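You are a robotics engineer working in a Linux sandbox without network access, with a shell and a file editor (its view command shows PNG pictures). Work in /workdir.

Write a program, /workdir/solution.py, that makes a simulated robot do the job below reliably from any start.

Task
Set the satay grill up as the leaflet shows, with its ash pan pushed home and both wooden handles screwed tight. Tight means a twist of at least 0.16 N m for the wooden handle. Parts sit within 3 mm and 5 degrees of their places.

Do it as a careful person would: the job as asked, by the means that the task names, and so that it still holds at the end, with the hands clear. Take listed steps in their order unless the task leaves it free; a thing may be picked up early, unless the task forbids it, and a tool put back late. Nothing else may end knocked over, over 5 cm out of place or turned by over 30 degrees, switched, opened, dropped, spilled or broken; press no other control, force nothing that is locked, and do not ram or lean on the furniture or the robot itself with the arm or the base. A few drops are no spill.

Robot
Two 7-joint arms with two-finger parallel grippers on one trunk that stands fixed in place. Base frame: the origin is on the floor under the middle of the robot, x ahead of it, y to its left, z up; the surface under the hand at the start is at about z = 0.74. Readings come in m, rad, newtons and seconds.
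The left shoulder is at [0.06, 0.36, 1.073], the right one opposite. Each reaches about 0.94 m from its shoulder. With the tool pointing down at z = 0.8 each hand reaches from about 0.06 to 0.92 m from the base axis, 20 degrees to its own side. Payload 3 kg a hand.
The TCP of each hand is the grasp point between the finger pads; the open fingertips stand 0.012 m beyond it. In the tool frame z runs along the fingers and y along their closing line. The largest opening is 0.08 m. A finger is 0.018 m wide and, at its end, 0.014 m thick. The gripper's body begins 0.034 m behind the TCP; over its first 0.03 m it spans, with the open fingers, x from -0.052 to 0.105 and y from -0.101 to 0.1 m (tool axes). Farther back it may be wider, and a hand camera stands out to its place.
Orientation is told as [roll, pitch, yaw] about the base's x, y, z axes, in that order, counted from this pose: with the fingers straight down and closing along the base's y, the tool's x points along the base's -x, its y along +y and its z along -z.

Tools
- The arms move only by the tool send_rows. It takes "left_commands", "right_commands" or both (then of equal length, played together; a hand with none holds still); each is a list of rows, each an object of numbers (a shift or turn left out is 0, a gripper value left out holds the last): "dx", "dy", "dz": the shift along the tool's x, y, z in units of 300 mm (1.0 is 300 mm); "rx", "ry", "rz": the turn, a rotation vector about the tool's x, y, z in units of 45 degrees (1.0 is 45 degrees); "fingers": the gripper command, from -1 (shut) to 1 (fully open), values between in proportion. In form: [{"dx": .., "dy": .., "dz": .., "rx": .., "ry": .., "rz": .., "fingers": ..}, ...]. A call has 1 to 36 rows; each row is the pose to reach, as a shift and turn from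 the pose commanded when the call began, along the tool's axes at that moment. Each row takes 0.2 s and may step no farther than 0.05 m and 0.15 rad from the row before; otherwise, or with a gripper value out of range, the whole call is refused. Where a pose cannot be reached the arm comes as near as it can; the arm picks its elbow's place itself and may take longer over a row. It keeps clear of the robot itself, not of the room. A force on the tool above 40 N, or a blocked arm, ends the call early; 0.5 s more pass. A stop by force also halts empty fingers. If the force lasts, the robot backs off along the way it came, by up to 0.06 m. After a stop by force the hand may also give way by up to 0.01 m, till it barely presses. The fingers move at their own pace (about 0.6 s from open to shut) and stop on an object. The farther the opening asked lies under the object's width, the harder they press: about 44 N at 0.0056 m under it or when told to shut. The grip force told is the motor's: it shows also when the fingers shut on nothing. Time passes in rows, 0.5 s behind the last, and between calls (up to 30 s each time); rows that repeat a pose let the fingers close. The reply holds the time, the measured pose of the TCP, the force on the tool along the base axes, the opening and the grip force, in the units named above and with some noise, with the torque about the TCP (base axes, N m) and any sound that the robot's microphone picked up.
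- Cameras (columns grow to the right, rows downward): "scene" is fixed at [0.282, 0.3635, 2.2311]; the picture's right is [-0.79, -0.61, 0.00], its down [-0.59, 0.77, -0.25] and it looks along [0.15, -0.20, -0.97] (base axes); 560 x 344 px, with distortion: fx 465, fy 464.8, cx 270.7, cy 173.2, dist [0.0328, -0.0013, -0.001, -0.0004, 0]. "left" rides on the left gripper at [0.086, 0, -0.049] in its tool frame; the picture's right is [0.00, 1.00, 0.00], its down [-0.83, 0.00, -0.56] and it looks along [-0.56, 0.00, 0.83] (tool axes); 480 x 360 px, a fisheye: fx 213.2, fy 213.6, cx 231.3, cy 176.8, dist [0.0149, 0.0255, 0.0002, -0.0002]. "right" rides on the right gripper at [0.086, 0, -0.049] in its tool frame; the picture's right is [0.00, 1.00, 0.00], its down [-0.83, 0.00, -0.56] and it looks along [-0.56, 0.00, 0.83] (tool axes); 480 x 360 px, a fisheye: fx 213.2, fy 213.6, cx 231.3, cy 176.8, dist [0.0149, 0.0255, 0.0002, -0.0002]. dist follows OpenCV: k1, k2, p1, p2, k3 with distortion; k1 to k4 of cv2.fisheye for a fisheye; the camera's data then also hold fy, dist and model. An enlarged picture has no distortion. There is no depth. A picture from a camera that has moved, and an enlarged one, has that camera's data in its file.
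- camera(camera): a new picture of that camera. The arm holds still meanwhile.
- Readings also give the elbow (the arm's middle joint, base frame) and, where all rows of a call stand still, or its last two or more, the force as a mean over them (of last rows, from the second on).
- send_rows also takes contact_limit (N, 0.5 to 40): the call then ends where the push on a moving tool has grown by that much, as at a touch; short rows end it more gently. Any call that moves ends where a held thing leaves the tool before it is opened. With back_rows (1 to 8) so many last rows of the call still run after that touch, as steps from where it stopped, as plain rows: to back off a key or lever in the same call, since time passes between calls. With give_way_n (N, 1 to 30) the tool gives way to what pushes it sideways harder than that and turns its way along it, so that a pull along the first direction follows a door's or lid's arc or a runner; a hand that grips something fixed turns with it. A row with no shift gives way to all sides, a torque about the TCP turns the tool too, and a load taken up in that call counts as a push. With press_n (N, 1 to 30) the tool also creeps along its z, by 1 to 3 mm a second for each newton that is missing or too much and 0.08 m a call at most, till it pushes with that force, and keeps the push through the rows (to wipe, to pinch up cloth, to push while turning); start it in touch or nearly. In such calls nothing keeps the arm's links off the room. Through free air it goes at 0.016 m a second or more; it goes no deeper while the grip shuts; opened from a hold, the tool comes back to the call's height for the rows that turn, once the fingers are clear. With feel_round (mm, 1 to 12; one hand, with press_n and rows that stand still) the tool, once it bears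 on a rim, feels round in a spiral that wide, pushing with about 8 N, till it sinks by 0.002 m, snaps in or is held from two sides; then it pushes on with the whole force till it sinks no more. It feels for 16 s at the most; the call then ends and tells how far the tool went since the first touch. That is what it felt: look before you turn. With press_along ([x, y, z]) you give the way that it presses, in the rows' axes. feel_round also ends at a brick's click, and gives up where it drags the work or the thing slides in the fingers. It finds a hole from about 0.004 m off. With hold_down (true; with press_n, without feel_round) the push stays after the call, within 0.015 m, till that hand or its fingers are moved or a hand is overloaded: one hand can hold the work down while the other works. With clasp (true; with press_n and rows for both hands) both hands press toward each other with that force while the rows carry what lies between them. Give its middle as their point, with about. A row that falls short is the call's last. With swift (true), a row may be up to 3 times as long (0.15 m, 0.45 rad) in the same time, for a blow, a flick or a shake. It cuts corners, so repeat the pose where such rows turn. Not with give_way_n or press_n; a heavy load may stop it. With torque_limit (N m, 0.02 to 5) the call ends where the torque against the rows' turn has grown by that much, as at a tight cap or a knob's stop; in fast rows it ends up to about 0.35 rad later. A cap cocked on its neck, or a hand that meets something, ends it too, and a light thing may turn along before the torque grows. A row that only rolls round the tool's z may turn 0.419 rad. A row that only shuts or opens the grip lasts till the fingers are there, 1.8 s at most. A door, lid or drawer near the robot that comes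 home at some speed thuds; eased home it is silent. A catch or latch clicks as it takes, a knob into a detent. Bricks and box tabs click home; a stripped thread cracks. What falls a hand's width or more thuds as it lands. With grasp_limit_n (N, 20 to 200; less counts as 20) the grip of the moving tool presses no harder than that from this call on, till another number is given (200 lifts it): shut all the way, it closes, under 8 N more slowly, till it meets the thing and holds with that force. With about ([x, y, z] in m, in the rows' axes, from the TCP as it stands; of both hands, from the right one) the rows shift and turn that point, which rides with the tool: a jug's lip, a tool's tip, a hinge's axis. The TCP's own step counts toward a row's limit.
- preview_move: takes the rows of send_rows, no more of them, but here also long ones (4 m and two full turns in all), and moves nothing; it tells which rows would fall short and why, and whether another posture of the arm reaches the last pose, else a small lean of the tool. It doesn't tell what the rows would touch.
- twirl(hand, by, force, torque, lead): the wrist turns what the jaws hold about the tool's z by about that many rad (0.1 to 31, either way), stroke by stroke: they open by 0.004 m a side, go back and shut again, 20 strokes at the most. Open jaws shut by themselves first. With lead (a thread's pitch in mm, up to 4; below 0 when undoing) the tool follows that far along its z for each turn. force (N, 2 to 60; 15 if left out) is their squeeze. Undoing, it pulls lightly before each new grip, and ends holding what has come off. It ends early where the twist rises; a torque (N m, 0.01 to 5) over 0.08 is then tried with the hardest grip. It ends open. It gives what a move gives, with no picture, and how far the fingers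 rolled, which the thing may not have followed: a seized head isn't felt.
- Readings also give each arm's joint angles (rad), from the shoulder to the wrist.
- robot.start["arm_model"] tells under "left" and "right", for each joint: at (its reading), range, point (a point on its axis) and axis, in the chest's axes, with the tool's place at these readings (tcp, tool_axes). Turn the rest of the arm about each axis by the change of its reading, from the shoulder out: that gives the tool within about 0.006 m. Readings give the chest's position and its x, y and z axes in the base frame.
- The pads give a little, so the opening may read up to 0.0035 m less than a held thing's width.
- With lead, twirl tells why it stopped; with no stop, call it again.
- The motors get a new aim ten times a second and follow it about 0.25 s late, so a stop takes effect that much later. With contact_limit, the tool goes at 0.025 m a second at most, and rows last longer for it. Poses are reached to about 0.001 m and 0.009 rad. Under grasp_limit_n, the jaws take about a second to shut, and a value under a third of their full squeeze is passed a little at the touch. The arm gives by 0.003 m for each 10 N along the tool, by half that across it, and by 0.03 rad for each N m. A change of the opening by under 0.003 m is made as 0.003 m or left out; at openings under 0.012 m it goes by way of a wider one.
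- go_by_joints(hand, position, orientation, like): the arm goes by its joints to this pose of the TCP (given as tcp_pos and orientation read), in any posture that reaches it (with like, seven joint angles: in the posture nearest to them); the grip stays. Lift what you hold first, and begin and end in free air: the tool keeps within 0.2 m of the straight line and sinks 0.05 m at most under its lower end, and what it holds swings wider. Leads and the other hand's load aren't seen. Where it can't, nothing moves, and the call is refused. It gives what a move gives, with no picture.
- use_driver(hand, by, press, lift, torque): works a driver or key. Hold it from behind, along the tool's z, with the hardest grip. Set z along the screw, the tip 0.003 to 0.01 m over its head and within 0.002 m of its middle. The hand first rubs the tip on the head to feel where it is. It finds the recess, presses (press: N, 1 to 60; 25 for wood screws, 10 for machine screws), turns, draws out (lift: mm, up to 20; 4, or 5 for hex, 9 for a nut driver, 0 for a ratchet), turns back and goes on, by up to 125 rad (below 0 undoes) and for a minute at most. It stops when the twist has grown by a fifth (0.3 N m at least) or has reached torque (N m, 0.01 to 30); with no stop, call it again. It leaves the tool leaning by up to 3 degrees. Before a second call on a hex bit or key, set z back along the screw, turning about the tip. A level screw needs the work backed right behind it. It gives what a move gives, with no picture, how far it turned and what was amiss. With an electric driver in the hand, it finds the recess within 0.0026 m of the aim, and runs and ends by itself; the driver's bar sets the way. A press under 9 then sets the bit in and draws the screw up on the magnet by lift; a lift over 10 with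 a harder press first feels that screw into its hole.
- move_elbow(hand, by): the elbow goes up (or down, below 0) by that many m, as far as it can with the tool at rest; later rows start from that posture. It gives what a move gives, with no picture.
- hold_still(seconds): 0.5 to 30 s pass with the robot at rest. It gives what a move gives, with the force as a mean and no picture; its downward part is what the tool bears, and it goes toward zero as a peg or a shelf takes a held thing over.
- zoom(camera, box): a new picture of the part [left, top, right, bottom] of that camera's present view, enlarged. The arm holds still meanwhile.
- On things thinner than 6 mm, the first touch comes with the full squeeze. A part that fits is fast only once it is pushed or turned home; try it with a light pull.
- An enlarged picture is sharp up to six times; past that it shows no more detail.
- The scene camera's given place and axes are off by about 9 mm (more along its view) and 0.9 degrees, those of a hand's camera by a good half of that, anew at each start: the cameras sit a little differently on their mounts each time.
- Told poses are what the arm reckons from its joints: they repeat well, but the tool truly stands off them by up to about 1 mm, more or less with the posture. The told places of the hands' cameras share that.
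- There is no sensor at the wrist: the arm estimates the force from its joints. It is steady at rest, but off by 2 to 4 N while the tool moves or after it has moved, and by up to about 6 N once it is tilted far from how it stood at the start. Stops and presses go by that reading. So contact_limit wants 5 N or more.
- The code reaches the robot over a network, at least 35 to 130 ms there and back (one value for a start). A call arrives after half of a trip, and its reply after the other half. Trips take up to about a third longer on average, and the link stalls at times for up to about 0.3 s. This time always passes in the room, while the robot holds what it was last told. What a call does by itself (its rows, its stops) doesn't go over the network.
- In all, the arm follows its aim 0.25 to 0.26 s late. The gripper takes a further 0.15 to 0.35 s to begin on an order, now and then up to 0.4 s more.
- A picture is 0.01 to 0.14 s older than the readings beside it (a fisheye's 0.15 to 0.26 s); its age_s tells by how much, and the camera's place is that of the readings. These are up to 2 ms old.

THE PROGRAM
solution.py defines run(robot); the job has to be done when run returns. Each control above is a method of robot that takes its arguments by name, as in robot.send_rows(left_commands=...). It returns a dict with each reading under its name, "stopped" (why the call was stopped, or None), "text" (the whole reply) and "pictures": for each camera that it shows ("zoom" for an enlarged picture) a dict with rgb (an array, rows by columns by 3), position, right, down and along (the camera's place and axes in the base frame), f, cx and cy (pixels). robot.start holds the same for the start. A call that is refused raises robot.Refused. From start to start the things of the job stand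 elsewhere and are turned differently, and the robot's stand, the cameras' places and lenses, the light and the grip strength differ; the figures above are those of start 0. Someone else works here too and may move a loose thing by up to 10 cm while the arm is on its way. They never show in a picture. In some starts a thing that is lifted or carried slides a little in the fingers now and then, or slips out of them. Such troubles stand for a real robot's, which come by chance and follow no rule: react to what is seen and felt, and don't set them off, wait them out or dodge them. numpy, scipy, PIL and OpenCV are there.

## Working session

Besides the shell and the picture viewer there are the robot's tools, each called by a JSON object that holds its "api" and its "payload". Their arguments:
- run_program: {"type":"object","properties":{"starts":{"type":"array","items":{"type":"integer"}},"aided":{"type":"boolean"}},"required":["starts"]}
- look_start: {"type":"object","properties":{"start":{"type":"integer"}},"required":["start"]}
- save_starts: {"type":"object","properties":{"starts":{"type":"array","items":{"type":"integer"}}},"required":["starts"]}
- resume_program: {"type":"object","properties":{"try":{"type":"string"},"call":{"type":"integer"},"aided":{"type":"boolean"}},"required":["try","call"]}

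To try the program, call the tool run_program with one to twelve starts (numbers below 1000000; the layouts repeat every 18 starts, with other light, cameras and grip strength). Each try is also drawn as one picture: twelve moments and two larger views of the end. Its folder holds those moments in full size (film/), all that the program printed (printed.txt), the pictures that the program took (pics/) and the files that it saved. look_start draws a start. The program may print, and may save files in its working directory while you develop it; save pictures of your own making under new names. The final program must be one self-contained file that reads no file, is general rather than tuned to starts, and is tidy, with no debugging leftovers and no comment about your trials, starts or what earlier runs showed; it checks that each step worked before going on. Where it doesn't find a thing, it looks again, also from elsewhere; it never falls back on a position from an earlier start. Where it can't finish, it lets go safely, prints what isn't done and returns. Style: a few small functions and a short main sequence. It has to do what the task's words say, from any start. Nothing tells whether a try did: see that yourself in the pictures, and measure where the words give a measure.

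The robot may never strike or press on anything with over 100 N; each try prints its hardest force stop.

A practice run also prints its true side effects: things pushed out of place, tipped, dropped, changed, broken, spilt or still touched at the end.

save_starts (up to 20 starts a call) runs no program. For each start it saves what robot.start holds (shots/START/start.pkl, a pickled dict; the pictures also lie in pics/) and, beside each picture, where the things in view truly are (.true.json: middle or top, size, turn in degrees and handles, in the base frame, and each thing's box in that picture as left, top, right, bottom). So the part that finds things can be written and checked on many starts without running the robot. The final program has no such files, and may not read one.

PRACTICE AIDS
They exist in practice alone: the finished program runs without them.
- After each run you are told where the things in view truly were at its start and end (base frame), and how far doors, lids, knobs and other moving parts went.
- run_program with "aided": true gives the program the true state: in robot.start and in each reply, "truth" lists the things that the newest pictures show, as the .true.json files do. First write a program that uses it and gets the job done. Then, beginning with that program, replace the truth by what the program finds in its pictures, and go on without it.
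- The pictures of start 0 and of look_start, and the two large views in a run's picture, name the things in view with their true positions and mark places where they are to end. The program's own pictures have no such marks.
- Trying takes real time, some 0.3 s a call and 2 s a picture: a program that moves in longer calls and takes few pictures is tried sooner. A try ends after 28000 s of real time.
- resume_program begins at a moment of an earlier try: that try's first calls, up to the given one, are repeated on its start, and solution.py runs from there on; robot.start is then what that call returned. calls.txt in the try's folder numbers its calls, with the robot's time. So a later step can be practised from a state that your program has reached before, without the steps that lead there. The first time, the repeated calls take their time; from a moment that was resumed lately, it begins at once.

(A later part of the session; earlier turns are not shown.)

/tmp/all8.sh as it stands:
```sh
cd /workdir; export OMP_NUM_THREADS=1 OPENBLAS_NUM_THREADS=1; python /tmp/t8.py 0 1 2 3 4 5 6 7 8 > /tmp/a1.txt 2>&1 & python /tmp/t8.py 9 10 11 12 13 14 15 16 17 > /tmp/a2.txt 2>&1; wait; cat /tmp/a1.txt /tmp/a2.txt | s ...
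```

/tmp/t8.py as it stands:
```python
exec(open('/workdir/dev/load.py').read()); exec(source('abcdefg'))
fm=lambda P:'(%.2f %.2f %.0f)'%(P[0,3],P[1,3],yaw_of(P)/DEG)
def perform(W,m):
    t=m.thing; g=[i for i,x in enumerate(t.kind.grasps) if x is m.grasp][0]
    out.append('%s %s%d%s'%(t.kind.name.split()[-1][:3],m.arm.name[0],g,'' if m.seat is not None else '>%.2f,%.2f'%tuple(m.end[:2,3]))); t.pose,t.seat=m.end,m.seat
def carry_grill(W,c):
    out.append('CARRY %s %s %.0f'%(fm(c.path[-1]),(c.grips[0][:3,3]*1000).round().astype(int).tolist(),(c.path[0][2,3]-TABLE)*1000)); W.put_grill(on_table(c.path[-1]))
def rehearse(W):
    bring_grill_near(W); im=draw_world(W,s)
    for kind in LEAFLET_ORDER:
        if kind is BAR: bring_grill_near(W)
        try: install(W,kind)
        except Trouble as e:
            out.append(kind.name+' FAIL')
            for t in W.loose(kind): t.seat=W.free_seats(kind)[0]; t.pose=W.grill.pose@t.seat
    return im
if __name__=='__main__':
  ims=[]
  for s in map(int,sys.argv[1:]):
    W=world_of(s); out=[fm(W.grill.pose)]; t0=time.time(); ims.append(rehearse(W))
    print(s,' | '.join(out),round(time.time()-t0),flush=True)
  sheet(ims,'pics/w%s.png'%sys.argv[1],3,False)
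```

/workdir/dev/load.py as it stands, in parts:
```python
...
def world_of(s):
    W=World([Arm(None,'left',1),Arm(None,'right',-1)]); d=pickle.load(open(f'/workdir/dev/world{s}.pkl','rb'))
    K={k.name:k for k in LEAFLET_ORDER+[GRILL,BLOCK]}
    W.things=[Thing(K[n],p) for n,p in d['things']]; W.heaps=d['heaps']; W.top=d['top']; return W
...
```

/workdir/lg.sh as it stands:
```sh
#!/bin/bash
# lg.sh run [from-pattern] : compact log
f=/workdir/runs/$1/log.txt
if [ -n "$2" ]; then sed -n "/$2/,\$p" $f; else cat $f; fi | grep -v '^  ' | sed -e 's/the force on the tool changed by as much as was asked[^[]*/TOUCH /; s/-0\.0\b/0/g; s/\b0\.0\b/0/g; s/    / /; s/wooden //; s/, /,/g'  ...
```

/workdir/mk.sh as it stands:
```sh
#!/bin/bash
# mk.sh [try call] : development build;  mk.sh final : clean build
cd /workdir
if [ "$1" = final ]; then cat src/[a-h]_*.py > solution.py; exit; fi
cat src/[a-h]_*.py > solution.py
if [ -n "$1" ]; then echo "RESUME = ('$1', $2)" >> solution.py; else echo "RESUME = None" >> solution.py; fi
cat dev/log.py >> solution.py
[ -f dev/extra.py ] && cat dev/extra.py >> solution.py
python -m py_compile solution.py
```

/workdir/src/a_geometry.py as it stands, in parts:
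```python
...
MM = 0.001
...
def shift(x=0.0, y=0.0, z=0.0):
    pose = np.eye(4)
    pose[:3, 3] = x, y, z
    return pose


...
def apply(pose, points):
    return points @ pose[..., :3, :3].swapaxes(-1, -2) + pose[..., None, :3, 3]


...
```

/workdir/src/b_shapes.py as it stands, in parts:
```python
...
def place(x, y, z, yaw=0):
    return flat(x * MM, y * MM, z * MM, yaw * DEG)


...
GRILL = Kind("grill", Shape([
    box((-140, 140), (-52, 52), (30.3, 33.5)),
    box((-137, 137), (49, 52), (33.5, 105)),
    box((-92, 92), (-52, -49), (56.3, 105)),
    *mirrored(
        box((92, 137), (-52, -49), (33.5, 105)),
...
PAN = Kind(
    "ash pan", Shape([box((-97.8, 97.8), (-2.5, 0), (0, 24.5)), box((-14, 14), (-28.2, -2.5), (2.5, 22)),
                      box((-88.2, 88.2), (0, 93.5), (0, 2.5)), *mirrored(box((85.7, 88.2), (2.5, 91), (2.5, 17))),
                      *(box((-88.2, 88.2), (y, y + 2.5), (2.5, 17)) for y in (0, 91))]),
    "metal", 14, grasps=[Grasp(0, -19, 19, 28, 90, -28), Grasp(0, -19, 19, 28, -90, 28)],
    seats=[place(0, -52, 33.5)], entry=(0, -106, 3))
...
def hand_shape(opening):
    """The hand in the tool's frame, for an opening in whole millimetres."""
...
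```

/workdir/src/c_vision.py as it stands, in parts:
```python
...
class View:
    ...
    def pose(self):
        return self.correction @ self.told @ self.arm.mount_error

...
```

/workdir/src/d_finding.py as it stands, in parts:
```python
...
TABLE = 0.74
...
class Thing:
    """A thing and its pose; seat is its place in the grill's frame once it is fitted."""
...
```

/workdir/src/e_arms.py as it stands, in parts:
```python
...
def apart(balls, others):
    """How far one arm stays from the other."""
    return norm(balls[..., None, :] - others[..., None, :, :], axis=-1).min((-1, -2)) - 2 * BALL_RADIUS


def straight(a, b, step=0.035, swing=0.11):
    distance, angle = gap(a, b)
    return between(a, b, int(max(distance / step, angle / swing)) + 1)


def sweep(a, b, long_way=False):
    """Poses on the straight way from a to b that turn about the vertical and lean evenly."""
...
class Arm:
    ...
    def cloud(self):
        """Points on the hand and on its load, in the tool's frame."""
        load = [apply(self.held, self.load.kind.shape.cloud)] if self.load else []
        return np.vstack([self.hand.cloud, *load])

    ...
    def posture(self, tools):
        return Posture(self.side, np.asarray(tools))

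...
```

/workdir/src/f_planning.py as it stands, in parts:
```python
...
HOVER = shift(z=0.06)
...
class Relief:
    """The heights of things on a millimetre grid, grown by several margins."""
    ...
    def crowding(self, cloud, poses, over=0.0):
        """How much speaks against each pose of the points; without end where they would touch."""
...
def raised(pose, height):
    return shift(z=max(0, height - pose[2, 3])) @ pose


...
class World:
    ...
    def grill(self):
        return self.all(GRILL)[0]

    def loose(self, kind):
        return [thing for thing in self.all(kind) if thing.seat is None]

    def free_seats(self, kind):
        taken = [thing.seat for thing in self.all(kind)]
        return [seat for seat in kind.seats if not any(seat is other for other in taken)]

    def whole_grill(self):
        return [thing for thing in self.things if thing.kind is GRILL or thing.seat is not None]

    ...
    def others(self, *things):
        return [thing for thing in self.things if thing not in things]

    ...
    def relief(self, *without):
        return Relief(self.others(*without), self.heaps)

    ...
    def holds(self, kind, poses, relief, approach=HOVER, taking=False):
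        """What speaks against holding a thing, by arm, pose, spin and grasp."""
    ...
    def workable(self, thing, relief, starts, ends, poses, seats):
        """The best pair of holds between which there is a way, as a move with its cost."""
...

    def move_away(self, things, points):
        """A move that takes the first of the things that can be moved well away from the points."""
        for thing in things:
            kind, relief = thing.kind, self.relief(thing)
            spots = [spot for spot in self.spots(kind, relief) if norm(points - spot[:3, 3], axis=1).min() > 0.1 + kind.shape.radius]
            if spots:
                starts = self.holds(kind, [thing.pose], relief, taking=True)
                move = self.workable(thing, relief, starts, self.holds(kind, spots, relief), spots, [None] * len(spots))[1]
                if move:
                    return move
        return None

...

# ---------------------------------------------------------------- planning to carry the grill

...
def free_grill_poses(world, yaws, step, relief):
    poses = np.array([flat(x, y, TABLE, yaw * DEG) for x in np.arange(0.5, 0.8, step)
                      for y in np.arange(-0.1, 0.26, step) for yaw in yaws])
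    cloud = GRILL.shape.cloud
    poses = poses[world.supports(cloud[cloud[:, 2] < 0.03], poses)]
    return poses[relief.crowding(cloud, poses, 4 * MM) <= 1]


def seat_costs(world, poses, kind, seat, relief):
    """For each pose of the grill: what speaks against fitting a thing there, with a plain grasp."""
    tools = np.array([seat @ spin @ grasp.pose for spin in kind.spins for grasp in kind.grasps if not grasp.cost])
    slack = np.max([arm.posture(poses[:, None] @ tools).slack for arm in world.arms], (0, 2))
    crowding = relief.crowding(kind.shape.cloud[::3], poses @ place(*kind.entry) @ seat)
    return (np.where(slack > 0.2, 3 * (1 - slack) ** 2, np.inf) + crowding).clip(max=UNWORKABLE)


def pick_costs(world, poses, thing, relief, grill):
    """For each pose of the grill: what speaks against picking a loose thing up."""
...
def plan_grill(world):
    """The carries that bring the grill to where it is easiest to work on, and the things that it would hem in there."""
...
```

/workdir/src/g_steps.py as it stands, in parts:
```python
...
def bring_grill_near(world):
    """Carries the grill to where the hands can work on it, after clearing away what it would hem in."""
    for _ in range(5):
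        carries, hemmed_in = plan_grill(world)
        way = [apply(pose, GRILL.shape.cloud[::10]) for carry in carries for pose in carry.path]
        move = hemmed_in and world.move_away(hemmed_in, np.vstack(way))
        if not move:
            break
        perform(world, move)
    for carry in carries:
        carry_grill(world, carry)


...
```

```bash
cd /workdir; python - <<'EOF'
p='src/f_planning.py'; s=open(p).read()
a=s.index("    def move_away("); b=s.index("# ---------------------------------------------------------------- planning to carry the grill")
s=s[:a]+'''    def move_away(self, things, coming):
        """A move that takes the first thing that can be moved out of the way of what is coming."""
        points = np.vstack([apply(other.pose, other.kind.shape.cloud[::10]) for other in coming])
        for thing in things:
            kind, now, later = thing.kind, self.relief(thing), Relief(self.others(thing) + coming, self.heaps)
            spots = self.spots(kind, later)
            if spots:
                room = cdist(np.array(spots)[:, :3, 3], points).min(1) - kind.shape.radius
                ends = self.holds(kind, spots, later) + 30 * (0.1 - room).clip(0)[:, None, None]
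                starts = self.holds(kind, [thing.pose], now, taking=True)
                if move := self.workable(thing, now, starts, ends, spots, [None] * len(spots))[1]:
                    return move
        return None

    def plan_move(self, kind):
        """The best move toward a seat for a thing of that kind, or else one that makes room for it."""
        move = min(map(self.next_move, self.loose(kind)), key=lambda found: found[0])[1]
        if move:
            return move
        stuck = self.loose(kind)[0]
        coming = [stuck] + [Thing(kind, self.grill.pose @ place(*kind.entry) @ seat) for seat in self.free_seats(kind)]
        room = apply(np.array([thing.pose for thing in coming]), kind.shape.cloud).reshape(-1, 3)
        gaps = {other: cdist(apply(other.pose, other.kind.shape.cloud[::5]), room).min()
                for later in LEAFLET_ORDER for other in self.loose(later) if other is not stuck}
        return self.move_away(sorted((other for other in gaps if gaps[other] < 0.1), key=gaps.get), coming)


'''+s[b:]
open(p,'w').write(s)
p='src/g_steps.py'; s=open(p).read()
s=s.replace('''        way = [apply(pose, GRILL.shape.cloud[::10]) for carry in carries for pose in carry.path]
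        move = hemmed_in and world.move_away(hemmed_in, np.vstack(way))
''','''        way = [Thing(GRILL, pose) for carry in carries for pose in carry.path[::-3]]
        move = hemmed_in and world.move_away(hemmed_in, way)
''')
open(p,'w').write(s)
EOF
time bash /tmp/all8.sh
```

```text
0 (0.71 0.10 -90)|han r6>0.50,-0.35|han r0|han r2>0.63,-0.04|han l0|pan l1|gra l0|log l4|log l4|CARRY (0.64 0.15 -100) [-90,50,100] 15|bar r22|bar l3|shi l7|pot r1|lid r1 19
1 (0.70 0.06 -91)|CARRY (0.70 0.02 -80) [-90,50,100] 15|han l7>0.63,-0.13|han r0|han r8>0.63,-0.13|han l0|pan r1|gra l0|log l4|log l4|bar r22|bar r4|shi l7|pot r1|lid r1 14
2 (0.82 0.16 -96)|CARRY (0.76 0.14 -90) [-138,0,100] 15|han r7>0.67,0.00|han l0|han r1>0.67,0.00|han r0|pan l1|gra l0|log l4|log l4|CARRY (0.74 0.17 -100) [-90,50,100] 15|bar r10|bar r13>0.50,0.15|bar l22|shi l7|pot l1|lid r1 19
3 (0.73 0.02 -89)|CARRY (0.71 0.04 -80) [-138,0,100] 15|han r8>0.65,-0.12|han r0|han r2>0.65,-0.12|han l0|pan r1|gra l0|log l4|log l4|bar r22|bar r13|shi l7|pot r1|lid r1 14
4 (0.78 0.13 -87)|CARRY (0.74 0.15 -90) [-90,50,100] 15|han l6>0.50,0.50|han l0|han r7>0.65,0.02|han r0|pan r1|gra l0|log l4|log l4|bar l22|bar l10|shi l7|pot r1|lid r1 14
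5 (0.82 0.04 -97)|CARRY (0.71 0.05 -100) [-138,0,103] 15|han r7>0.60,-0.07|han r0|han r7>0.60,-0.07|han l0|log l3>0.55,0.50|log r4>0.55,-0.35|pot r1>0.55,-0.45|ash pan FAIL|gra l0|log l4|log r4|bar r13|bar r13|shi l7|pot r1|lid r1 13
6 (0.71 0.05 -95)|han r6>0.45,-0.50|han r0|han r8>0.61,-0.08|han l0|pan l1|gra l0|log l4|log l4|bar r22|bar l13|shi l7|pot r1|lid r1 11
7 (0.72 0.12 89)|CARRY (0.62 0.05 -165) [90,-50,100] 35|CARRY (0.70 0.11 -100) [-90,-50,100] 35|han r8>0.58,-0.01|han r0|han r6>0.58,-0.01|han l0|pan r1|gra l0|log l4|log l3|bar r22|bar l4|shi l7|pot r1|lid r1 13
8 (0.70 0.17 87)|CARRY (0.71 0.05 -15) [70,50,100] 60|CARRY (0.74 0.15 -100) [-70,50,103] 35|han r7>0.63,0.03|han l0|han r7>0.63,0.03|han r0|pan r1|gra l0|log l4|log l4|bar l22|bar r22>0.45,0.05|bar l22|shi l7|pot l0|lid r1 16
9 (0.66 0.06 -98)|han r7>0.56,-0.07|han r0|han r6>0.40,-0.30|han l0|pan r1|gra l0|log l4|log l4|bar r22|bar r22|shi l7|pot r1|lid r1 12
10 (0.82 0.04 84)|pan r1>0.70,-0.50|log l4>0.60,0.55|CARRY (0.68 0.08 -0) [138,0,103] 15|CARRY (0.70 0.05 -100) [-90,50,103] 60|han r6>0.60,-0.50|han r0|han r4>0.60,-0.47|han r6>0.58,-0.07|han l0|pan r1|gra l1|log l4|log l4|bar r22|bar r13|shi l7|pot r0|lid r1 19
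11 (0.76 0.11 86)|CARRY (0.65 0.05 -180) [90,-50,100] 35|CARRY (0.73 0.11 -90) [-90,-50,100] 35|han r6>0.55,-0.30|han r0|han r10>0.56,-0.33|han r6>0.55,-0.10|han l0|pan l1|gra l1|log l4|log l1|bar r13|bar l4|shi l7|pot r0|lid r1 12
12 (0.71 0.17 -91)|han r6>0.45,-0.35|han r0|han l6>0.55,-0.20|han l0|pan r0|gra l0|log l4|log l4|bar l22|bar r13>0.50,0.15|bar l22|shi l7|pot l1|lid r1 14
13 (0.74 0.11 -96)|han r6>0.50,-0.40|han r0|han l6>0.50,0.50|han l0|pan r1|gra l0|log l4|log l4|bar l13|bar r22>0.45,0.05|bar l22|shi l7|pot r1|lid r1 13
14 (0.71 0.03 -92)|han r6>0.45,-0.40|han r0|han r2>0.61,-0.11|han l0|pan r1|gra l0|log l4|log l4|bar r22|bar r13|shi l7|pot r1|lid r1 12
15 (0.74 0.10 -88)|han r6>0.55,-0.25|han r0|han l6>0.50,0.50|han l0|pan l1|gra l0|log l4|log l4|bar l22|bar r22>0.45,0.10|bar l22|shi l4|pot r1|lid r1 13
16 (0.67 0.05 -90)|CARRY (0.61 0.04 -90) [-90,50,100] 15|han r8>0.52,-0.10|han r0|han r2>0.48,-0.15|han l6>0.45,0.45|han l0|pan l0|gra l0|log l4|log l0>0.45,0.20|log l4|bar r4|bar r3|shi l7|pot r1|lid r1 21
17 (0.62 0.20 -90)|CARRY (0.56 0.17 -90) [-90,50,100] 15|han r8>0.47,0.03|han l0|han l3>0.45,-0.12|han r6>0.45,-0.10|han r0|pan r1|gra l0|log l4|log l1|bar r22|bar l4|shi l7|pot r1|lid r1 18
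real	2m15.375s
user	4m22.609s
sys	0m4.544s
```

```bash
cd /workdir; cat > /tmp/l5.py <<'EOF'
exec(open('/tmp/t8.py').read().split("if __name__")[0])
W=world_of(5); out=[]
pan=W.loose(PAN)[0]
carries,h=plan_grill(W)
way = [Thing(GRILL, pose) for carry in carries for pose in carry.path[::-3]]
later=Relief(W.others(pan)+way,W.heaps); now=W.relief(pan)
sp=W.spots(PAN,later); print([fm(s) for s in sp])
E=W.holds(PAN,sp,later); print(E[0,:,0].round(1).T)
arm=W.arms[0]
for g in PAN.grasps:
  cloud = np.vstack([hand_shape(round(g.width)).cloud, apply(inv(g.pose), PAN.shape.cloud)])
  st=HOVER@pan.pose@g.taking
  print('start',arm.posture([st]).slack, arm.posture([st]).joints.round(2))
  for s in sp[:6]:
    tg=shift(z=0.03)@s@g.pose
    print(fm(s), now.crowding(cloud,tg), arm.posture([tg]).joints.round(2))
    for height, long_way in product(TABLE + np.arange(0.06, 0.32, 0.05), (False, True)):
        a, b = raised(st, height), raised(tg, height)
        across = [a, *sweep(a, b, long_way)]
        path = [*straight(st, a), *across, b, *straight(b, tg)]
        P=arm.posture(path)
        print('   ',round(height,2),long_way,now.crowding(cloud,[a,b]),now.crowding(cloud,across).max(),abs(np.diff(P.joints, axis=0)).max().round(2),P.slack.min().round(2),apart(P.balls,W.arms[1].parked_balls).min().round(2))
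    break
EOF
python /tmp/l5.py
```

```text
['(0.55 0.55 -60)', '(0.60 0.55 0)', '(0.60 0.55 90)', '(0.65 0.55 0)', '(0.65 0.55 30)', '(0.65 0.55 60)', '(0.70 0.55 0)', '(0.70 0.55 30)', '(0.75 0.55 0)', '(0.80 -0.45 -90)', '(0.80 -0.40 -90)']
[[inf inf inf inf inf inf inf inf inf inf inf]
 [inf inf inf inf inf inf inf inf inf inf inf]]
start [1.] [[ 0.43  0.87  0.    1.36  0.17  1.37 -2.83]]
(0.55 0.55 -60) [0.] [[-0.36  0.5   0.    2.57 -0.13 -0.4   0.31]]
    0.8 False [0. 0.] inf 6.18 -0.69 0.48
    0.8 True [0. 0.] inf 0.16 0.13 0.48
    0.85 False [0. 0.] 3.0 6.18 -0.71 0.47
    0.85 True [0. 0.] 3.0 0.15 0.17 0.47
    0.9 False [0. 0.] 0.0 6.18 -0.75 0.45
    0.9 True [0. 0.] 0.0 0.14 0.17 0.45
    0.95 False [0. 0.] 0.0 6.18 -0.77 0.44
    0.95 True [0. 0.] 0.0 0.13 0.17 0.44
    1.0 False [0. 0.] 0.0 6.18 -0.72 0.43
    1.0 True [0. 0.] 0.0 0.13 0.17 0.43
    1.05 False [0. 0.] 0.0 6.17 -0.68 0.42
    1.05 True [0. 0.] 0.0 0.12 0.17 0.42
start [1.] [[0.43 0.87 0.   1.36 0.17 1.37 0.31]]
(0.55 0.55 -60) [0.] [[-0.36  0.5   0.    2.57 -0.13 -0.4  -2.83]]
    0.8 False [0. 0.] inf 0.27 0.17 0.48
    0.8 True [0. 0.] inf 6.15 -0.73 0.48
    0.85 False [0. 0.] 3.0 0.26 0.17 0.47
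    0.85 True [0. 0.] 3.0 6.16 -0.66 0.47
    0.9 False [0. 0.] 0.0 0.24 0.17 0.45
    0.9 True [0. 0.] 0.0 6.16 -0.75 0.45
    0.95 False [0. 0.] 0.0 0.23 0.17 0.44
    0.95 True [0. 0.] 0.0 6.17 -0.74 0.44
    1.0 False [0. 0.] 0.0 0.22 0.17 0.43
    1.0 True [0. 0.] 0.0 6.17 -0.67 0.43
    1.05 False [0. 0.] 0.0 0.21 0.17 0.42
    1.05 True [0. 0.] 0.0 6.17 -0.73 0.42
```

```bash
cd /workdir; cat > /tmp/l5.py <<'EOF'
exec(open('/tmp/t8.py').read().split("if __name__")[0])
for L in (5,2,10):
  W=world_of(L); world=W
  here, relief = world.grill.pose, world.relief(*world.whole_grill())
  poses = np.array([here, *free_grill_poses(world, (-100, -90, -80), 0.015, relief)])
  grill=Relief(world.whole_grill(), 0 * world.heaps); C=[]
  for rank, kind in enumerate(LEAFLET_ORDER):
        later = Relief([thing for other in LEAFLET_ORDER[rank + 1:] for thing in world.loose(other)], world.heaps)
        C+=[seat_costs(world, poses, kind, seat, later) for seat in world.free_seats(kind)]
        C+=[sum(pick_costs(world, poses, thing, later, grill) for thing in world.loose(kind))]
  C=np.array(C).T
  print(L,'h h P|pan P|gr P|log log P|bar bar P|shi P|pot P|lid P')
  early=C[:,:10].sum(1)
  for i in [0]+list(np.argsort(early)[:6])+list(np.argsort(C.sum(1))[:3]): print(fm(poses[i]),' '.join('%.0f'%c for c in C[i]))
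EOF
python /tmp/l5.py
```

```text
5 h h P|pan P|gr P|log log P|bar bar P|shi P|pot P|lid P
(0.82 0.04 -97) 0 40 1 0 0 40 0 40 40 0 40 40 3 40 0 0 0 0 0
(0.71 0.00 -100) 0 0 1 0 40 0 0 0 0 0 0 0 10 40 0 0 44 0 0
(0.71 0.00 -90) 0 0 1 0 40 0 0 0 0 0 0 0 45 40 0 0 41 0 0
(0.71 -0.01 -90) 0 0 1 0 40 0 0 0 0 0 0 0 88 2 0 0 42 0 0
(0.73 0.00 -90) 0 0 1 0 40 0 0 0 0 0 1 0 43 40 0 0 1 0 0
(0.73 -0.01 -100) 0 0 1 0 40 0 0 0 0 0 0 0 83 40 0 0 42 0 0
(0.73 -0.01 -90) 0 0 1 0 40 0 0 0 0 0 1 0 85 40 0 0 41 0 0
(0.71 0.05 -100) 0 0 1 0 40 0 0 0 0 1 0 0 3 0 0 0 1 0 0
(0.74 0.10 -90) 0 0 1 1 40 0 1 0 0 2 0 0 1 1 0 0 0 0 0
(0.74 0.08 -90) 0 0 1 0 40 0 1 0 0 3 0 0 1 2 0 0 0 0 0
2 h h P|pan P|gr P|log log P|bar bar P|shi P|pot P|lid P
(0.82 0.16 -96) 40 1 1 0 0 40 0 40 1 0 40 0 2 40 0 0 0 0 0
(0.77 0.14 -90) 0 0 1 0 0 0 0 0 0 0 0 0 41 40 0 0 0 0 0
(0.77 0.12 -90) 0 0 1 0 0 0 0 0 0 0 1 0 41 40 0 0 0 0 0
(0.77 0.11 -100) 0 0 1 0 1 0 0 0 0 0 1 0 82 40 0 0 0 0 0
(0.77 0.10 -100) 0 0 1 0 1 0 0 0 0 0 2 0 82 40 0 0 0 0 0
(0.79 0.12 -100) 0 0 1 0 1 0 0 0 0 0 40 0 42 40 0 0 0 0 0
(0.77 -0.10 -80) 0 0 1 0 0 0 0 0 0 0 2 0 160 40 0 0 0 0 1
(0.76 0.14 -90) 0 0 1 0 3 0 0 0 0 0 0 0 7 1 0 0 0 0 0
(0.74 0.15 -100) 0 0 1 0 40 0 0 0 0 1 0 0 1 0 0 0 1 0 0
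(0.76 0.15 -100) 0 0 1 0 40 0 0 0 0 1 0 0 1 1 0 0 0 0 0
10 h h P|pan P|gr P|log log P|bar bar P|shi P|pot P|lid P
(0.82 0.04 84) 40 0 2 40 0 40 0 40 40 0 40 40 1 0 0 40 0 40 0
(0.76 -0.03 -100) 0 0 2 0 0 0 0 0 0 0 40 0 84 40 0 0 41 0 0
(0.76 -0.01 -100) 0 0 2 0 0 1 0 0 0 0 40 0 82 40 0 0 41 0 0
(0.76 0.00 -100) 0 0 2 0 0 1 0 0 0 0 40 0 42 40 0 0 41 0 0
(0.76 -0.04 -100) 0 0 2 0 0 0 0 0 1 0 40 0 120 40 0 0 41 0 0
(0.76 -0.01 -90) 0 0 2 0 0 1 0 0 0 1 40 0 83 40 0 0 1 0 0
(0.77 0.04 -100) 0 0 2 0 0 1 0 0 0 1 40 0 6 40 0 0 0 0 0
(0.71 0.04 -100) 0 0 2 0 40 0 1 0 0 40 0 0 1 1 0 0 1 0 0
(0.73 0.05 -90) 0 0 2 0 40 0 1 0 0 40 0 0 1 1 0 0 1 0 0
(0.73 0.05 -100) 0 0 2 0 40 0 1 0 0 40 0 0 1 2 0 0 1 0 0
```

```bash
cd /workdir; python - <<'EOF'
p='src/f_planning.py'; s=open(p).read()
s=s.replace('''            spots = self.spots(kind, later)
            if spots:
                room = cdist(np.array(spots)[:, :3, 3], points).min(1) - kind.shape.radius
                ends = self.holds(kind, spots, later) + 30 * (0.1 - room).clip(0)[:, None, None]
''','''            spots = self.spots(kind, now)
            if spots:
                room = cdist(np.array(spots)[:, :3, 3], points).min(1) - kind.shape.radius
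                nearness = 30 * (0.1 - room).clip(0) + later.crowding(kind.shape.cloud, np.array(spots), 4 * MM)
                ends = self.holds(kind, spots, later) + nearness[:, None, None]
''')
open(p,'w').write(s)
EOF
python /tmp/t8.py 5 10 | sed 's/, /,/g; s/ | /|/g'
```

```text
5 (0.82 0.04 -97)|CARRY (0.71 0.05 -100) [-138,0,103] 15|han r7>0.60,-0.07|han r0|han r7>0.60,-0.07|han l0|log l3>0.55,0.50|log r4>0.55,-0.35|pot r1>0.55,-0.45|ash pan FAIL|gra l0|log l4|log r4|bar r13|bar r13|shi l7|pot r1|lid r1 13
10 (0.82 0.04 84)|pan r0>0.70,-0.50|log l4>0.60,0.55|CARRY (0.68 0.08 -0) [138,0,103] 15|CARRY (0.70 0.05 -100) [-90,50,103] 60|han r6>0.60,-0.50|han r0|han r4>0.60,-0.47|han r6>0.58,-0.07|han l0|pan r1|gra l1|log l4|log l4|bar r22|bar r13|shi l7|pot r0|lid r1 21
```

```bash
cd /workdir; cat > /tmp/l5.py <<'EOF'
exec(open('/tmp/t8.py').read().split("if __name__")[0])
W=world_of(5); out=[]
pan=W.loose(PAN)[0]
carries,h=plan_grill(W)
way = [Thing(GRILL, pose) for carry in carries for pose in carry.path[::-3]]
later=Relief(W.others(pan)+way,W.heaps); now=W.relief(pan)
sp=W.spots(PAN,now)
E=W.holds(PAN,sp,later); c=later.crowding(PAN.shape.cloud,np.array(sp),4*MM)
for s,e,k in zip(sp,E[0,:,0],c):
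    if np.isfinite(e).any(): print(fm(s),e.round(1),k)
EOF
python /tmp/l5.py
```

```text
(0.55 -0.00 -90) [0.2 0.2] inf
(0.55 0.05 -120) [1.8 1.8] inf
(0.55 0.05 -90) [0.2 0.2] inf
(0.60 -0.00 -120) [0.4 inf] inf
(0.60 0.05 -120) [0.8 1.8] inf
```

```bash
cd /workdir; python - <<'EOF'
p='src/f_planning.py'; s=open(p).read()
s=s.replace('''                nearness = 30 * (0.1 - room).clip(0) + later.crowding(kind.shape.cloud, np.array(spots), 4 * MM)
                ends = self.holds(kind, spots, later) + nearness[:, None, None]
''','''                ends = self.holds(kind, spots, later) + 30 * (0.1 - room).clip(0)[:, None, None]
''')
open(p,'w').write(s)
EOF
python /tmp/t8.py 5 10 | sed 's/, /,/g; s/ | /|/g'; ./mk.sh
```

```text
5 (0.82 0.04 -97)|pan l0>0.55,0.05|CARRY (0.71 0.04 -90) [-138,0,103] 15|han r7>0.62,-0.10|han r0|han r6>0.55,-0.10|han l0|pan l0|gra l0|log l4|log l1|bar r22|bar r4|shi l7|pot r0|lid r1 16
10 (0.82 0.04 84)|pan r0>0.70,-0.50|log l4>0.60,0.55|CARRY (0.68 0.08 -0) [138,0,103] 15|CARRY (0.70 0.05 -100) [-90,50,103] 60|han r6>0.60,-0.50|han r0|han r4>0.60,-0.47|han r6>0.58,-0.07|han l0|pan r1|gra l1|log l4|log l4|bar r22|bar r13|shi l7|pot r0|lid r1 19
```

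{"api": "run_program", "payload": {"starts": [42,45,37,40,43,41], "aided": true}}

```text
start 42: the program ran to its end; ended at 1113 s after 496 calls; force stops 0; side effects: none; picture: runs/018_start42/film.png
truly, at the start (base frame, m): satay grill middle [0.682, 0.049, 0.798], turned -95.0 degrees; ash pan middle [0.484, 0.035, 0.752], turned -92.0 degrees; fire grate middle [0.615, 0.366, 0.757], turned 2.0 degrees; charcoal log middle [0.438, 0.235, 0.757], turned -92.0 degrees; skewer bar middle [0.585, -0.215, 0.749], turned 0.0 degrees; charcoal log middle [0.519, 0.231, 0.757], turned -66.0 degrees; skewer bar middle [0.607, -0.281, 0.749], turned -174.0 degrees; wind shield middle [0.521, 0.493, 0.788], turned 24.0 degrees; basting pot middle [0.517, -0.114, 0.764], turned -81.0 degrees; basting pot lid middle [0.45, -0.438, 0.755], turned -51.0 degrees; wooden handle middle [0.568, -0.375, 0.756], turned -77.0 degrees; wooden handle middle [0.629, -0.431, 0.756], turned 109.0 degrees; grill leaflet middle [0.933, 0.038, 0.873], turned -90.0 degrees
truly, at the end (base frame, m): satay grill middle [0.681, 0.048, 0.798], turned -96.0 degrees; ash pan middle [0.69, 0.048, 0.786], turned -96.0 degrees; fire grate middle [0.71, 0.044, 0.818], turned -96.0 degrees; charcoal log middle [0.718, 0.116, 0.822], turned -96.0 degrees; skewer bar middle [0.74, 0.041, 0.85], turned -96.0 degrees; charcoal log middle [0.703, -0.026, 0.822], turned -96.0 degrees; skewer bar middle [0.68, 0.049, 0.85], turned -96.0 degrees; wind shield middle [0.523, 0.494, 0.788], turned 24.0 degrees; basting pot middle [0.517, -0.114, 0.764], turned -81.0 degrees; basting pot lid middle [0.45, -0.438, 0.755], turned -51.0 degrees; wooden handle middle [0.731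, 0.24, 0.847], turned -1.0 degrees; wooden handle middle [0.689, -0.151, 0.847], turned -97.0 degrees; slotted block middle [0.521, 0.493, 0.753], turned -66.0 degrees; marinade basin middle [0.92, 0.52, 0.781], turned -90.0 degrees
the left hand did not get where it was sent (stopped in row 5 (left hand): the held thing left the tool; the commanded pose is now the measured one)
the wind shield did not go into its place
the wind shield did not go into its place
the wind shield did not go into its place

start 45: the program ran to its end; ended at 1060 s after 510 calls; force stops 0; side effects: none; picture: runs/018_start45/film.png
truly, at the start (base frame, m): satay grill middle [0.633, 0.063, 0.798], turned -98.0 degrees; ash pan middle [0.405, 0.027, 0.752], turned -92.0 degrees; fire grate middle [0.532, 0.369, 0.757], turned 3.0 degrees; charcoal log middle [0.398, 0.21, 0.757], turned -80.0 degrees; skewer bar middle [0.538, -0.212, 0.749], turned -1.0 degrees; charcoal log middle [0.475, 0.235, 0.757], turned -94.0 degrees; skewer bar middle [0.541, -0.418, 0.749], turned 174.0 degrees; wind shield middle [0.464, 0.48, 0.788], turned -11.0 degrees; basting pot middle [0.389, -0.132, 0.764], turned -141.0 degrees; basting pot lid middle [0.48, -0.271, 0.755], turned 108.0 degrees; wooden handle middle [0.679, -0.262, 0.756], turned -48.0 degrees; wooden handle middle [0.578, -0.33, 0.756], turned 44.0 degrees; satay tray middle [0.87, -0.4, 0.751], turned -93.0 degrees
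truly, at the end (base frame, m): satay grill middle [0.633, 0.063, 0.798], turned -98.0 degrees; ash pan middle [0.643, 0.062, 0.786], turned -98.0 degrees; fire grate middle [0.663, 0.059, 0.818], turned -98.0 degrees; charcoal log middle [0.653, -0.011, 0.822], turned -97.0 degrees; skewer bar middle [0.692, 0.056, 0.85], turned 82.0 degrees; charcoal log middle [0.672, 0.131, 0.822], turned -98.0 degrees; skewer bar middle [0.633, 0.064, 0.85], turned -98.0 degrees; wind shield middle [0.459, 0.479, 0.788], turned -11.0 degrees; basting pot middle [0.389, -0.132, 0.764], turned -141.0 degrees; basting pot lid middle [0.48, -0.271, 0.755], turned 108.0 degrees; wooden handle middle [0.689, 0.255, 0.847], turned -5.0 degrees; wooden handle middle [0.636, -0.136, 0.847], turned -99.0 degrees; slotted block middle [0.464, 0.477, 0.753], turned -101.0 degrees; marinade basin middle [0.87, 0.52, 0.781], turned -90.0 degrees
the wind shield did not go into its place
the wind shield did not go into its place
the wind shield did not go into its place
the wind shield did not go into its place

start 37: the program ran to its end; ended at 985 s after 429 calls; force stops 0; side effects: none; picture: runs/018_start37/film.png
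truly, at the start (base frame, m): satay grill middle [0.673, 0.057, 0.798], turned -91.0 degrees; ash pan middle [0.49, 0.062, 0.752], turned -91.0 degrees; fire grate middle [0.687, 0.353, 0.757], turned 2.0 degrees; charcoal log middle [0.44, 0.264, 0.757], turned -54.0 degrees; skewer bar middle [0.603, -0.211, 0.749], turned 174.0 degrees; charcoal log middle [0.525, 0.232, 0.757], turned -95.0 degrees; skewer bar middle [0.634, -0.295, 0.749], turned 10.0 degrees; wind shield middle [0.563, 0.495, 0.788], turned -35.0 degrees; basting pot middle [0.598, -0.409, 0.764], turned -162.0 degrees; basting pot lid middle [0.48, -0.393, 0.755], turned 54.0 degrees; wooden handle middle [0.52, -0.132, 0.756], turned -51.0 degrees; wooden handle middle [0.757, -0.426, 0.756], turned -169.0 degrees; grill leaflet middle [0.941, 0.044, 0.873], turned -91.0 degrees; slotted block middle [0.563, 0.495, 0.753], turned -125.0 degrees
truly, at the end (base frame, m): satay grill middle [0.666, 0.015, 0.798], turned -80.0 degrees; ash pan middle [0.675, 0.015, 0.786], turned -80.0 degrees; fire grate middle [0.695, 0.02, 0.818], turned -81.0 degrees; charcoal log middle [0.682, 0.09, 0.822], turned -80.0 degrees; skewer bar middle [0.724, 0.025, 0.85], turned -80.0 degrees; charcoal log middle [0.708, -0.05, 0.822], turned -80.0 degrees; skewer bar middle [0.665, 0.016, 0.85], turned 100.0 degrees; wind shield middle [0.606, 0.541, 0.755], turned -38.0 degrees; basting pot middle [0.598, -0.409, 0.764], turned -162.0 degrees; basting pot lid middle [0.48, -0.393, 0.755], turned 54.0 degrees; wooden handle middle [0.728, -0.174, 0.847], turned 131.0 degrees; wooden handle middle [0.661, 0.214, 0.847], turned -48.0 degrees; slotted block middle [0.563, 0.495, 0.753], turned -125.0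 degrees
the wind shield did not go into its place
a wind shield was not found
a wind shield was not found
a wind shield was not found

start 40: the program ran to its end; ended at 1113 s after 476 calls; force stops 0; side effects: none; picture: runs/018_start40/film.png
truly, at the start (base frame, m): satay grill middle [0.747, 0.127, 0.798], turned -88.0 degrees; ash pan middle [0.511, 0.152, 0.752], turned -90.0 degrees; fire grate middle [0.691, 0.462, 0.757], turned 5.0 degrees; charcoal log middle [0.5, 0.391, 0.757], turned -74.0 degrees; skewer bar middle [0.657, -0.123, 0.749], turned -2.0 degrees; charcoal log middle [0.595, 0.318, 0.757], turned -79.0 degrees; skewer bar middle [0.653, -0.203, 0.749], turned -9.0 degrees; wind shield middle [0.682, 0.603, 0.788], turned -17.0 degrees; basting pot middle [0.534, -0.039, 0.764], turned -150.0 degrees; basting pot lid middle [0.613, -0.285, 0.755], turned -111.0 degrees; wooden handle middle [0.505, -0.355, 0.756], turned -22.0 degrees; wooden handle middle [0.739, -0.295, 0.756], turned 176.0 degrees
truly, at the end (base frame, m): satay grill middle [0.726, 0.148, 0.798], turned -80.0 degrees; ash pan middle [0.736, 0.151, 0.786], turned -80.0 degrees; fire grate middle [0.755, 0.154, 0.818], turned -80.0 degrees; charcoal log middle [0.743, 0.223, 0.822], turned -80.0 degrees; skewer bar middle [0.726, 0.148, 0.85], turned -80.0 degrees; charcoal log middle [0.768, 0.083, 0.822], turned 100.0 degrees; skewer bar middle [0.652, -0.205, 0.749], turned -9.0 degrees; wind shield middle [0.682, 0.603, 0.788], turned -17.0 degrees; basting pot middle [0.534, -0.039, 0.764], turned -150.0 degrees; basting pot lid middle [0.613, -0.285, 0.755], turned -111.0 degrees; wooden handle middle [0.721, 0.348, 0.847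], turned -168.0 degrees; wooden handle middle [0.789, -0.041, 0.847], turned -74.0 degrees; satay tray middle [0.97, -0.3, 0.751], turned -93.0 degrees
the left hand did not get where it was sent (stopped in row 4 (left hand): the held thing left the tool; the commanded pose is now the measured one)
the ash pan is no longer where it was
the charcoal log did not go into its place
the left hand did not get where it was sent (stopped in row 6 (left hand): the held thing left the tool; the commanded pose is now the measured one)

start 43: the program ran to its end; ended at 1112 s after 493 calls; force stops 0; side effects: none; picture: runs/018_start43/film.png
truly, at the start (base frame, m): satay grill middle [0.745, 0.122, 0.798], turned 89.0 degrees; ash pan middle [0.544, 0.113, 0.752], turned -88.0 degrees; fire grate middle [0.675, 0.419, 0.757], turned 3.0 degrees; charcoal log middle [0.482, 0.321, 0.757], turned -87.0 degrees; skewer bar middle [0.629, -0.165, 0.749], turned -7.0 degrees; charcoal log middle [0.594, 0.281, 0.757], turned -93.0 degrees; skewer bar middle [0.641, -0.219, 0.749], turned -1.0 degrees; wind shield middle [0.603, 0.544, 0.788], turned 9.0 degrees; basting pot middle [0.521, -0.091, 0.764], turned -9.0 degrees; basting pot lid middle [0.579, -0.285, 0.755], turned 116.0 degrees; wooden handle middle [0.709, -0.322, 0.756], turned -19.0 degrees; wooden handle middle [0.76, -0.434, 0.756], turned -55.0 degrees; slotted block middle [0.603, 0.544, 0.753], turned -81.0 degrees
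truly, at the end (base frame, m): satay grill middle [0.665, 0.115, 0.798], turned -99.0 degrees; ash pan middle [0.675, 0.113, 0.786], turned -99.0 degrees; fire grate middle [0.695, 0.11, 0.818], turned -99.0 degrees; charcoal log middle [0.706, 0.18, 0.822], turned -99.0 degrees; skewer bar middle [0.724, 0.106, 0.85], turned -99.0 degrees; charcoal log middle [0.682, 0.04, 0.822], turned -100.0 degrees; skewer bar middle [0.664, 0.115, 0.85], turned 80.0 degrees; wind shield middle [0.65, 0.463, 0.756], turned -12.0 degrees; basting pot middle [0.521, -0.091, 0.764], turned -9.0 degrees; basting pot lid middle [0.579, -0.285, 0.755], turned 116.0 degrees; wooden handle middle [0.662, -0.085, 0.847], turned -35.0 degrees; wooden handle middle [0.726, 0.304, 0.847], turned -176.0 degrees; slotted block middle [0.603, 0.545, 0.753], turned -83.0 degrees
the wind shield did not go into its place
the wind shield did not go into its place
a wind shield was not found
a wind shield was not found

start 41: the program ran to its end; ended at 1218 s after 558 calls; force stops 0; side effects: none; picture: runs/018_start41/film.png
truly, at the start (base frame, m): satay grill middle [0.79, 0.044, 0.798], turned -97.0 degrees; ash pan middle [0.573, 0.066, 0.752], turned 86.0 degrees; fire grate middle [0.696, 0.364, 0.757], turned 1.0 degrees; charcoal log middle [0.537, 0.248, 0.757], turned -80.0 degrees; skewer bar middle [0.711, -0.21, 0.749], turned 0.0 degrees; charcoal log middle [0.621, 0.243, 0.757], turned -80.0 degrees; skewer bar middle [0.652, -0.26, 0.749], turned 1.0 degrees; wind shield middle [0.749, 0.48, 0.788], turned 7.0 degrees; basting pot middle [0.576, -0.152, 0.764], turned 179.0 degrees; basting pot lid middle [0.713, -0.458, 0.755], turned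 13.0 degrees; wooden handle middle [0.579, -0.375, 0.756], turned -65.0 degrees; wooden handle middle [0.681, -0.32, 0.756], turned 13.0 degrees; slotted block middle [0.749, 0.48, 0.753], turned -83.0 degrees
truly, at the end (base frame, m): satay grill middle [0.651, 0.099, 0.798], turned -100.0 degrees; ash pan middle [0.661, 0.098, 0.786], turned -100.0 degrees; fire grate middle [0.68, 0.094, 0.818], turned -100.0 degrees; charcoal log middle [0.693, 0.163, 0.822], turned -100.0 degrees; skewer bar middle [0.71, 0.09, 0.85], turned -100.0 degrees; charcoal log middle [0.668, 0.023, 0.822], turned 80.0 degrees; skewer bar middle [0.65, 0.1, 0.85], turned 80.0 degrees; wind shield middle [0.74, 0.538, 0.756], turned 10.0 degrees; basting pot middle [0.576, -0.152, 0.764], turned 179.0 degrees; basting pot lid middle [0.713, -0.458, 0.755], turned 13.0 degrees; wooden handle middle [0.646, -0.1, 0.847], turned -154.0 degrees; wooden handle middle [0.715, 0.288, 0.847], turned -9.0 degrees; slotted block middle [0.749, 0.481, 0.753], turned -83.0 degrees; marinade basin middle [1.02, 0.52, 0.781], turned -90.0 degrees
the ash pan is no longer where it was
the left hand did not get where it was sent (None)
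the wind shield did not go into its place
the wind shield did not go into its place
```

```bash
cd /workdir; for r in runs/018_*; do echo $r $(grep -h "START\|END" $r/log.txt | cut -c1-60); done; ./lg.sh 018_start45 "PICK wind" | grep -v "side grill" | head -60
```

```text
runs/018_start37 [0 0s] START 15:20:38 vm 2 /workdir/runs/018_start37 [429 985s] END 16:16:22 cpu 138
runs/018_start40 [0 0s] START 15:21:07 vm 2 /workdir/runs/018_start40 [476 1113s] END 16:20:28 cpu 204
runs/018_start41 [0 0s] START 15:21:08 vm 2 /workdir/runs/018_start41 [558 1218s] END 16:28:57 cpu 177
runs/018_start42 [0 0s] START 15:20:33 vm 2 /workdir/runs/018_start42 [496 1113s] END 16:28:55 cpu 154
runs/018_start43 [0 0s] START 15:20:37 vm 2 /workdir/runs/018_start43 [493 1112s] END 16:26:12 cpu 145
runs/018_start45 [0 0s] START 15:20:34 vm 2 /workdir/runs/018_start45 [510 1060s] END 16:26:18 cpu 148
[254 592s] PICK wind shield left grasp [7] from [0.463,0.481,0.748] to [0.718,0.051,0.805] seat
[259 605s] fit refit wind shield q 0.97 chg [-0.1,-0.2,0,0,0,-0.1] err [-1.3,0.5,0] tilt 0/0 yaw -11.0/-10.8
[261 606s] fit refit wind shield q 0.96 chg [0,0.2,0,0,0,0] err [-1.3,0.7,0] tilt 0/0 yaw -11.0/-10.8
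[265 612s] fit refit_load wind shield q 0.98 chg [0,-0.2,-0.6,0,0.6,0] err [-0.8,0,0.6] tilt 0/0.6 yaw -11.0/-10.6
[265 612s] fit wide wind shield q 0.97 chg [-0.1,-0.2,-1.5,0,1.0,0] err [-1.0,0.1,1.5] tilt 0/1.0 yaw -11.0/-10.6
[265 612s] FIT_IN
[268 617s] fit own grill q 0.79 chg [-1.0,-0.2,-0.1,0.1,0.1,-0.2] err [-0.4,1.6,-0.1] tilt 0/0.1 yaw -98.0/-97.6
[268 617s] fit refit_load wind shield q 0.86 chg [0.4,-0.3,0,-0.2,-0.3,0.1] err [-0.8,1.2,0.1] tilt 1/0.7 yaw -97.0/-97.5
[268 617s] fit wide wind shield q 0.87 chg [0.7,-0.3,0.1,-0.4,-0.3,0.1] err [-0.6,1.6,0] tilt 1/0.8 yaw -97.0/-97.5
[272 620s] fit own grill q 0.73 chg [-0.7,-0.6,-0.7,0.1,0.1,-0.2] err [-0.9,1.3,-0.7] tilt 0/0.1 yaw -98.0/-97.6
[272 620s] fit refit_load wind shield q 0.93 chg [0.3,0,1.0,0,0.2,0] err [-0.2,2.5,-0.8] tilt 0/0.2 yaw -98.0/-97.8
[272 620s] fit wide wind shield q 0.94 chg [0.6,0.1,1.1,-0.2,0.1,0] err [0,2.8,-0.9] tilt 0/0.3 yaw -98.0/-97.8
[275 623s] PUSH_HOME left
[276 625s] send_rows {'contact_limit': 10} stopped in row 6 (left hand): TOUCH [([0.3,1.7,-0.7],0.0041)]
[278 625s] fit own grill q 0.72 chg [-0.6,-0.5,-0.6,0.1,0,-0.2] err [-1.0,0.7,-0.7] tilt 0/0.1 yaw -98.0/-97.6
[278 625s] fit refit_load wind shield q 0.95 chg [-0.2,0.4,-0.1,0.1,0.3,0.1] err [0.2,2.3,-0.9] tilt 1/0.5 yaw -97.0/-97.5
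[278 625s] fit wide wind shield q 0.95 chg [-0.4,0.4,-0.1,0.2,0.3,0.1] err [0.1,2.1,-0.8] tilt 1/0.6 yaw -97.0/-97.5
[281 627s] fit own grill q 0.64 chg [-1.3,0,-0.1,0,0.1,-0.2] err [-0.3,1.6,-0.1] tilt 0/0.1 yaw -98.0/-97.6
[281 627s] fit refit_load wind shield q 0.92 chg [-0.5,-0.5,-1.0,-0.3,-0.1,-0.1] err [-0.4,2.1,-0.1] tilt 1/0.4 yaw -97.0/-97.5
[281 627s] fit wide wind shield q 0.91 chg [-0.6,-0.5,-1.1,-0.3,-0.1,-0.1] err [-0.4,2.1,0] tilt 1/0.4 yaw -97.0/-97.5
[283 630s] PUSH_HOME left
[284 633s] send_rows {'contact_limit': 10} stopped in row 13 (left hand): TOUCH [([-0.4,0.1,-1.9],0.0041)]
[286 633s] fit own grill q 0.84 chg [0.3,0.1,-1.0,0,-0.1,-0.1] err [-0.3,0,-1.1] tilt 0/0.1 yaw -98.0/-97.6
[286 633s] fit refit_load wind shield q 0.97 chg [-0.9,0.2,1.1,0,0,0] err [0.1,0.1,-1.0] tilt 1/0.1 yaw -98.0/-97.6
[286 633s] fit wide wind shield q 0.96 chg [-1.2,0.2,1.2,0.1,-0.1,0] err [0,-0.3,-1.1] tilt 1/0.1 yaw -98.0/-97.6
[289 636s] fit own grill q 0.66 chg [-0.6,-0.6,-0.7,0.1,0.1,-0.1] err [-1.1,0.9,-0.7] tilt 0/0.1 yaw -98.0/-97.5
[289 636s] fit refit_load wind shield q 0.94 chg [1.9,0,0.3,0.1,0.1,0.1] err [-0.1,2.6,-1.5] tilt 0/0.3 yaw -98.0/-97.6
[289 636s] fit wide wind shield q 0.95 chg [2.5,0.1,0.4,0.1,0.1,0] err [0.1,3.2,-1.6] tilt 0/0.3 yaw -98.0/-97.5
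[292 640s] PUSH_HOME left
[293 641s] send_rows {'contact_limit': 10} stopped in row 6 (left hand): TOUCH [([0.5,0.8,-0.3],0.0041)]
[295 641s] fit own grill q 0.70 chg [-0.6,-0.8,-0.6,0.1,0.1,-0.1] err [-1.2,0.9,-0.6] tilt 0/0.1 yaw -98.0/-97.6
[295 641s] fit refit_load wind shield q 0.92 chg [-0.3,-0.1,-0.1,0,0.3,0] err [-0.2,2.6,-1.3] tilt 0/0.4 yaw -97.0/-97.5
[295 641s] fit wide wind shield q 0.91 chg [-0.6,-0.2,-0.3,0.1,0.4,0] err [-0.3,2.4,-1.1] tilt 0/0.4 yaw -97.0/-97.5
[296 643s] TROUBLE in fit_in the wind shield did not go into its place
[296 643s] LET_GO
[298 651s] send_rows {'contact_limit': 10} stopped in row 10 (left hand): TOUCH [([-1.6,1.7,3.1],0.0041)]
[302 657s] SURVEY
[330 722s]   found [('grill',''),('grate','S'),('pan','S'),('log','S'),('log','S'),('handle','S'),('handle','S'),('bar','S'),('bar','S'),('pot',''),('lid',''),('block',''),('shield','')] [[-1.5,-3.4,1.6,-0.1,0.
[330 722s] PICK wind shield left grasp [7] from [0.462,0.485,0.748] to [0.717,0.052,0.804] seat
[333 744s] fit refit wind shield q 0.89 chg [0.1,0.8,0,0,0,0.1] err [-1.4,3.0,0] tilt 4/0 yaw -11.0/-10.7
[335 746s] fit refit wind shield q 0.83 chg [0,-0.2,0,0,0,0] err [-1.4,2.8,0] tilt 4/0 yaw -11.0/-10.7
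[339 751s] fit refit_load wind shield q 0.88 chg [0,-0.2,0,0,-0.3,-0.1] err [-0.7,0.2,0.5] tilt 0/0.9 yaw -11.0/-10.4
[339 751s] fit wide wind shield q 0.87 chg [-0.1,-0.2,-1.0,0,1.6,0] err [-1.6,0.3,1.5] tilt 0/1.0 yaw -11.0/-10.5
[339 751s] FIT_IN
[342 756s] fit own grill q 0.79 chg [-0.9,-0.4,-0.1,0,0.1,-0.2] err [-0.6,1.4,-0.2] tilt 0/0.1 yaw -98.0/-97.7
[342 756s] fit refit_load wind shield q 0.93 chg [0.1,-0.4,0.2,-0.4,1.2,0.2] err [0.1,1.9,-0.1] tilt 1/1.2 yaw -98.0/-98.1
[342 756s] fit wide wind shield q 0.94 chg [0.5,-0.4,0.4,-0.6,1.2,0.2] err [0.3,2.2,-0.3] tilt 1/1.2 yaw -98.0/-98.1
[343 758s] PUSH_HOME left
[344 761s] send_rows {'contact_limit': 10} stopped in row 13 (left hand): TOUCH [([-1.0,-0.6,1.7],0.0041)]
[346 761s] fit own grill q 0.86 chg [-0.1,-0.2,-1.0,0.1,0,-0.1] err [-0.5,0.5,-1.1] tilt 0/0.1 yaw -98.0/-97.5
[346 761s] fit refit_load wind shield q 0.95 chg [-0.8,0.3,0.6,0,0,0] err [-0.2,1.0,-1.1] tilt 0/0.2 yaw -98.0/-97.5
[346 761s] fit wide wind shield q 0.95 chg [-1.1,0.3,0.8,0.1,-0.1,0] err [-0.3,0.6,-1.2] tilt 0/0.1 yaw -98.0/-97.6
[349 764s] fit own grill q 0.74 chg [-0.5,-0.6,-0.7,0.1,0,-0.1] err [-1.1,0.9,-0.8] tilt 0/0.1 yaw -98.0/-97.5
[349 764s] fit refit_load wind shield q 0.92 chg [1.2,0.1,0.1,0,0.2,0] err [0,2.5,-1.3] tilt 1/0.3 yaw -98.0/-97.6
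[349 764s] fit wide wind shield q 0.92 chg [1.7,0.1,0.2,-0.1,0.2,0] err [0.1,3.0,-1.3] tilt 1/0.2 yaw -98.0/-97.5
[350 766s] PUSH_HOME left
[351 768s] send_rows {'contact_limit': 10} stopped in row 6 (left hand): TOUCH [([0.4,-0.5,-1.7],0.0041)]
[353 768s] fit own grill q 0.73 chg [-1.0,0.2,0,0,0.1,-0.2] err [-0.4,0.8,0] tilt 0/0.1 yaw -98.0/-97.6
[353 768s] fit refit_load wind shield q 0.90 chg [-1.0,-0.2,-0.5,0,0,0] err [0.5,1.5,-0.9] tilt 0/0.2 yaw -98.0/-97.6
[353 768s] fit wide wind shield q 0.92 chg [-1.5,-0.2,-0.7,0.2,0.1,0] err [0.3,1.0,-0.7] tilt 0/0.1 yaw -98.0/-97.6
```

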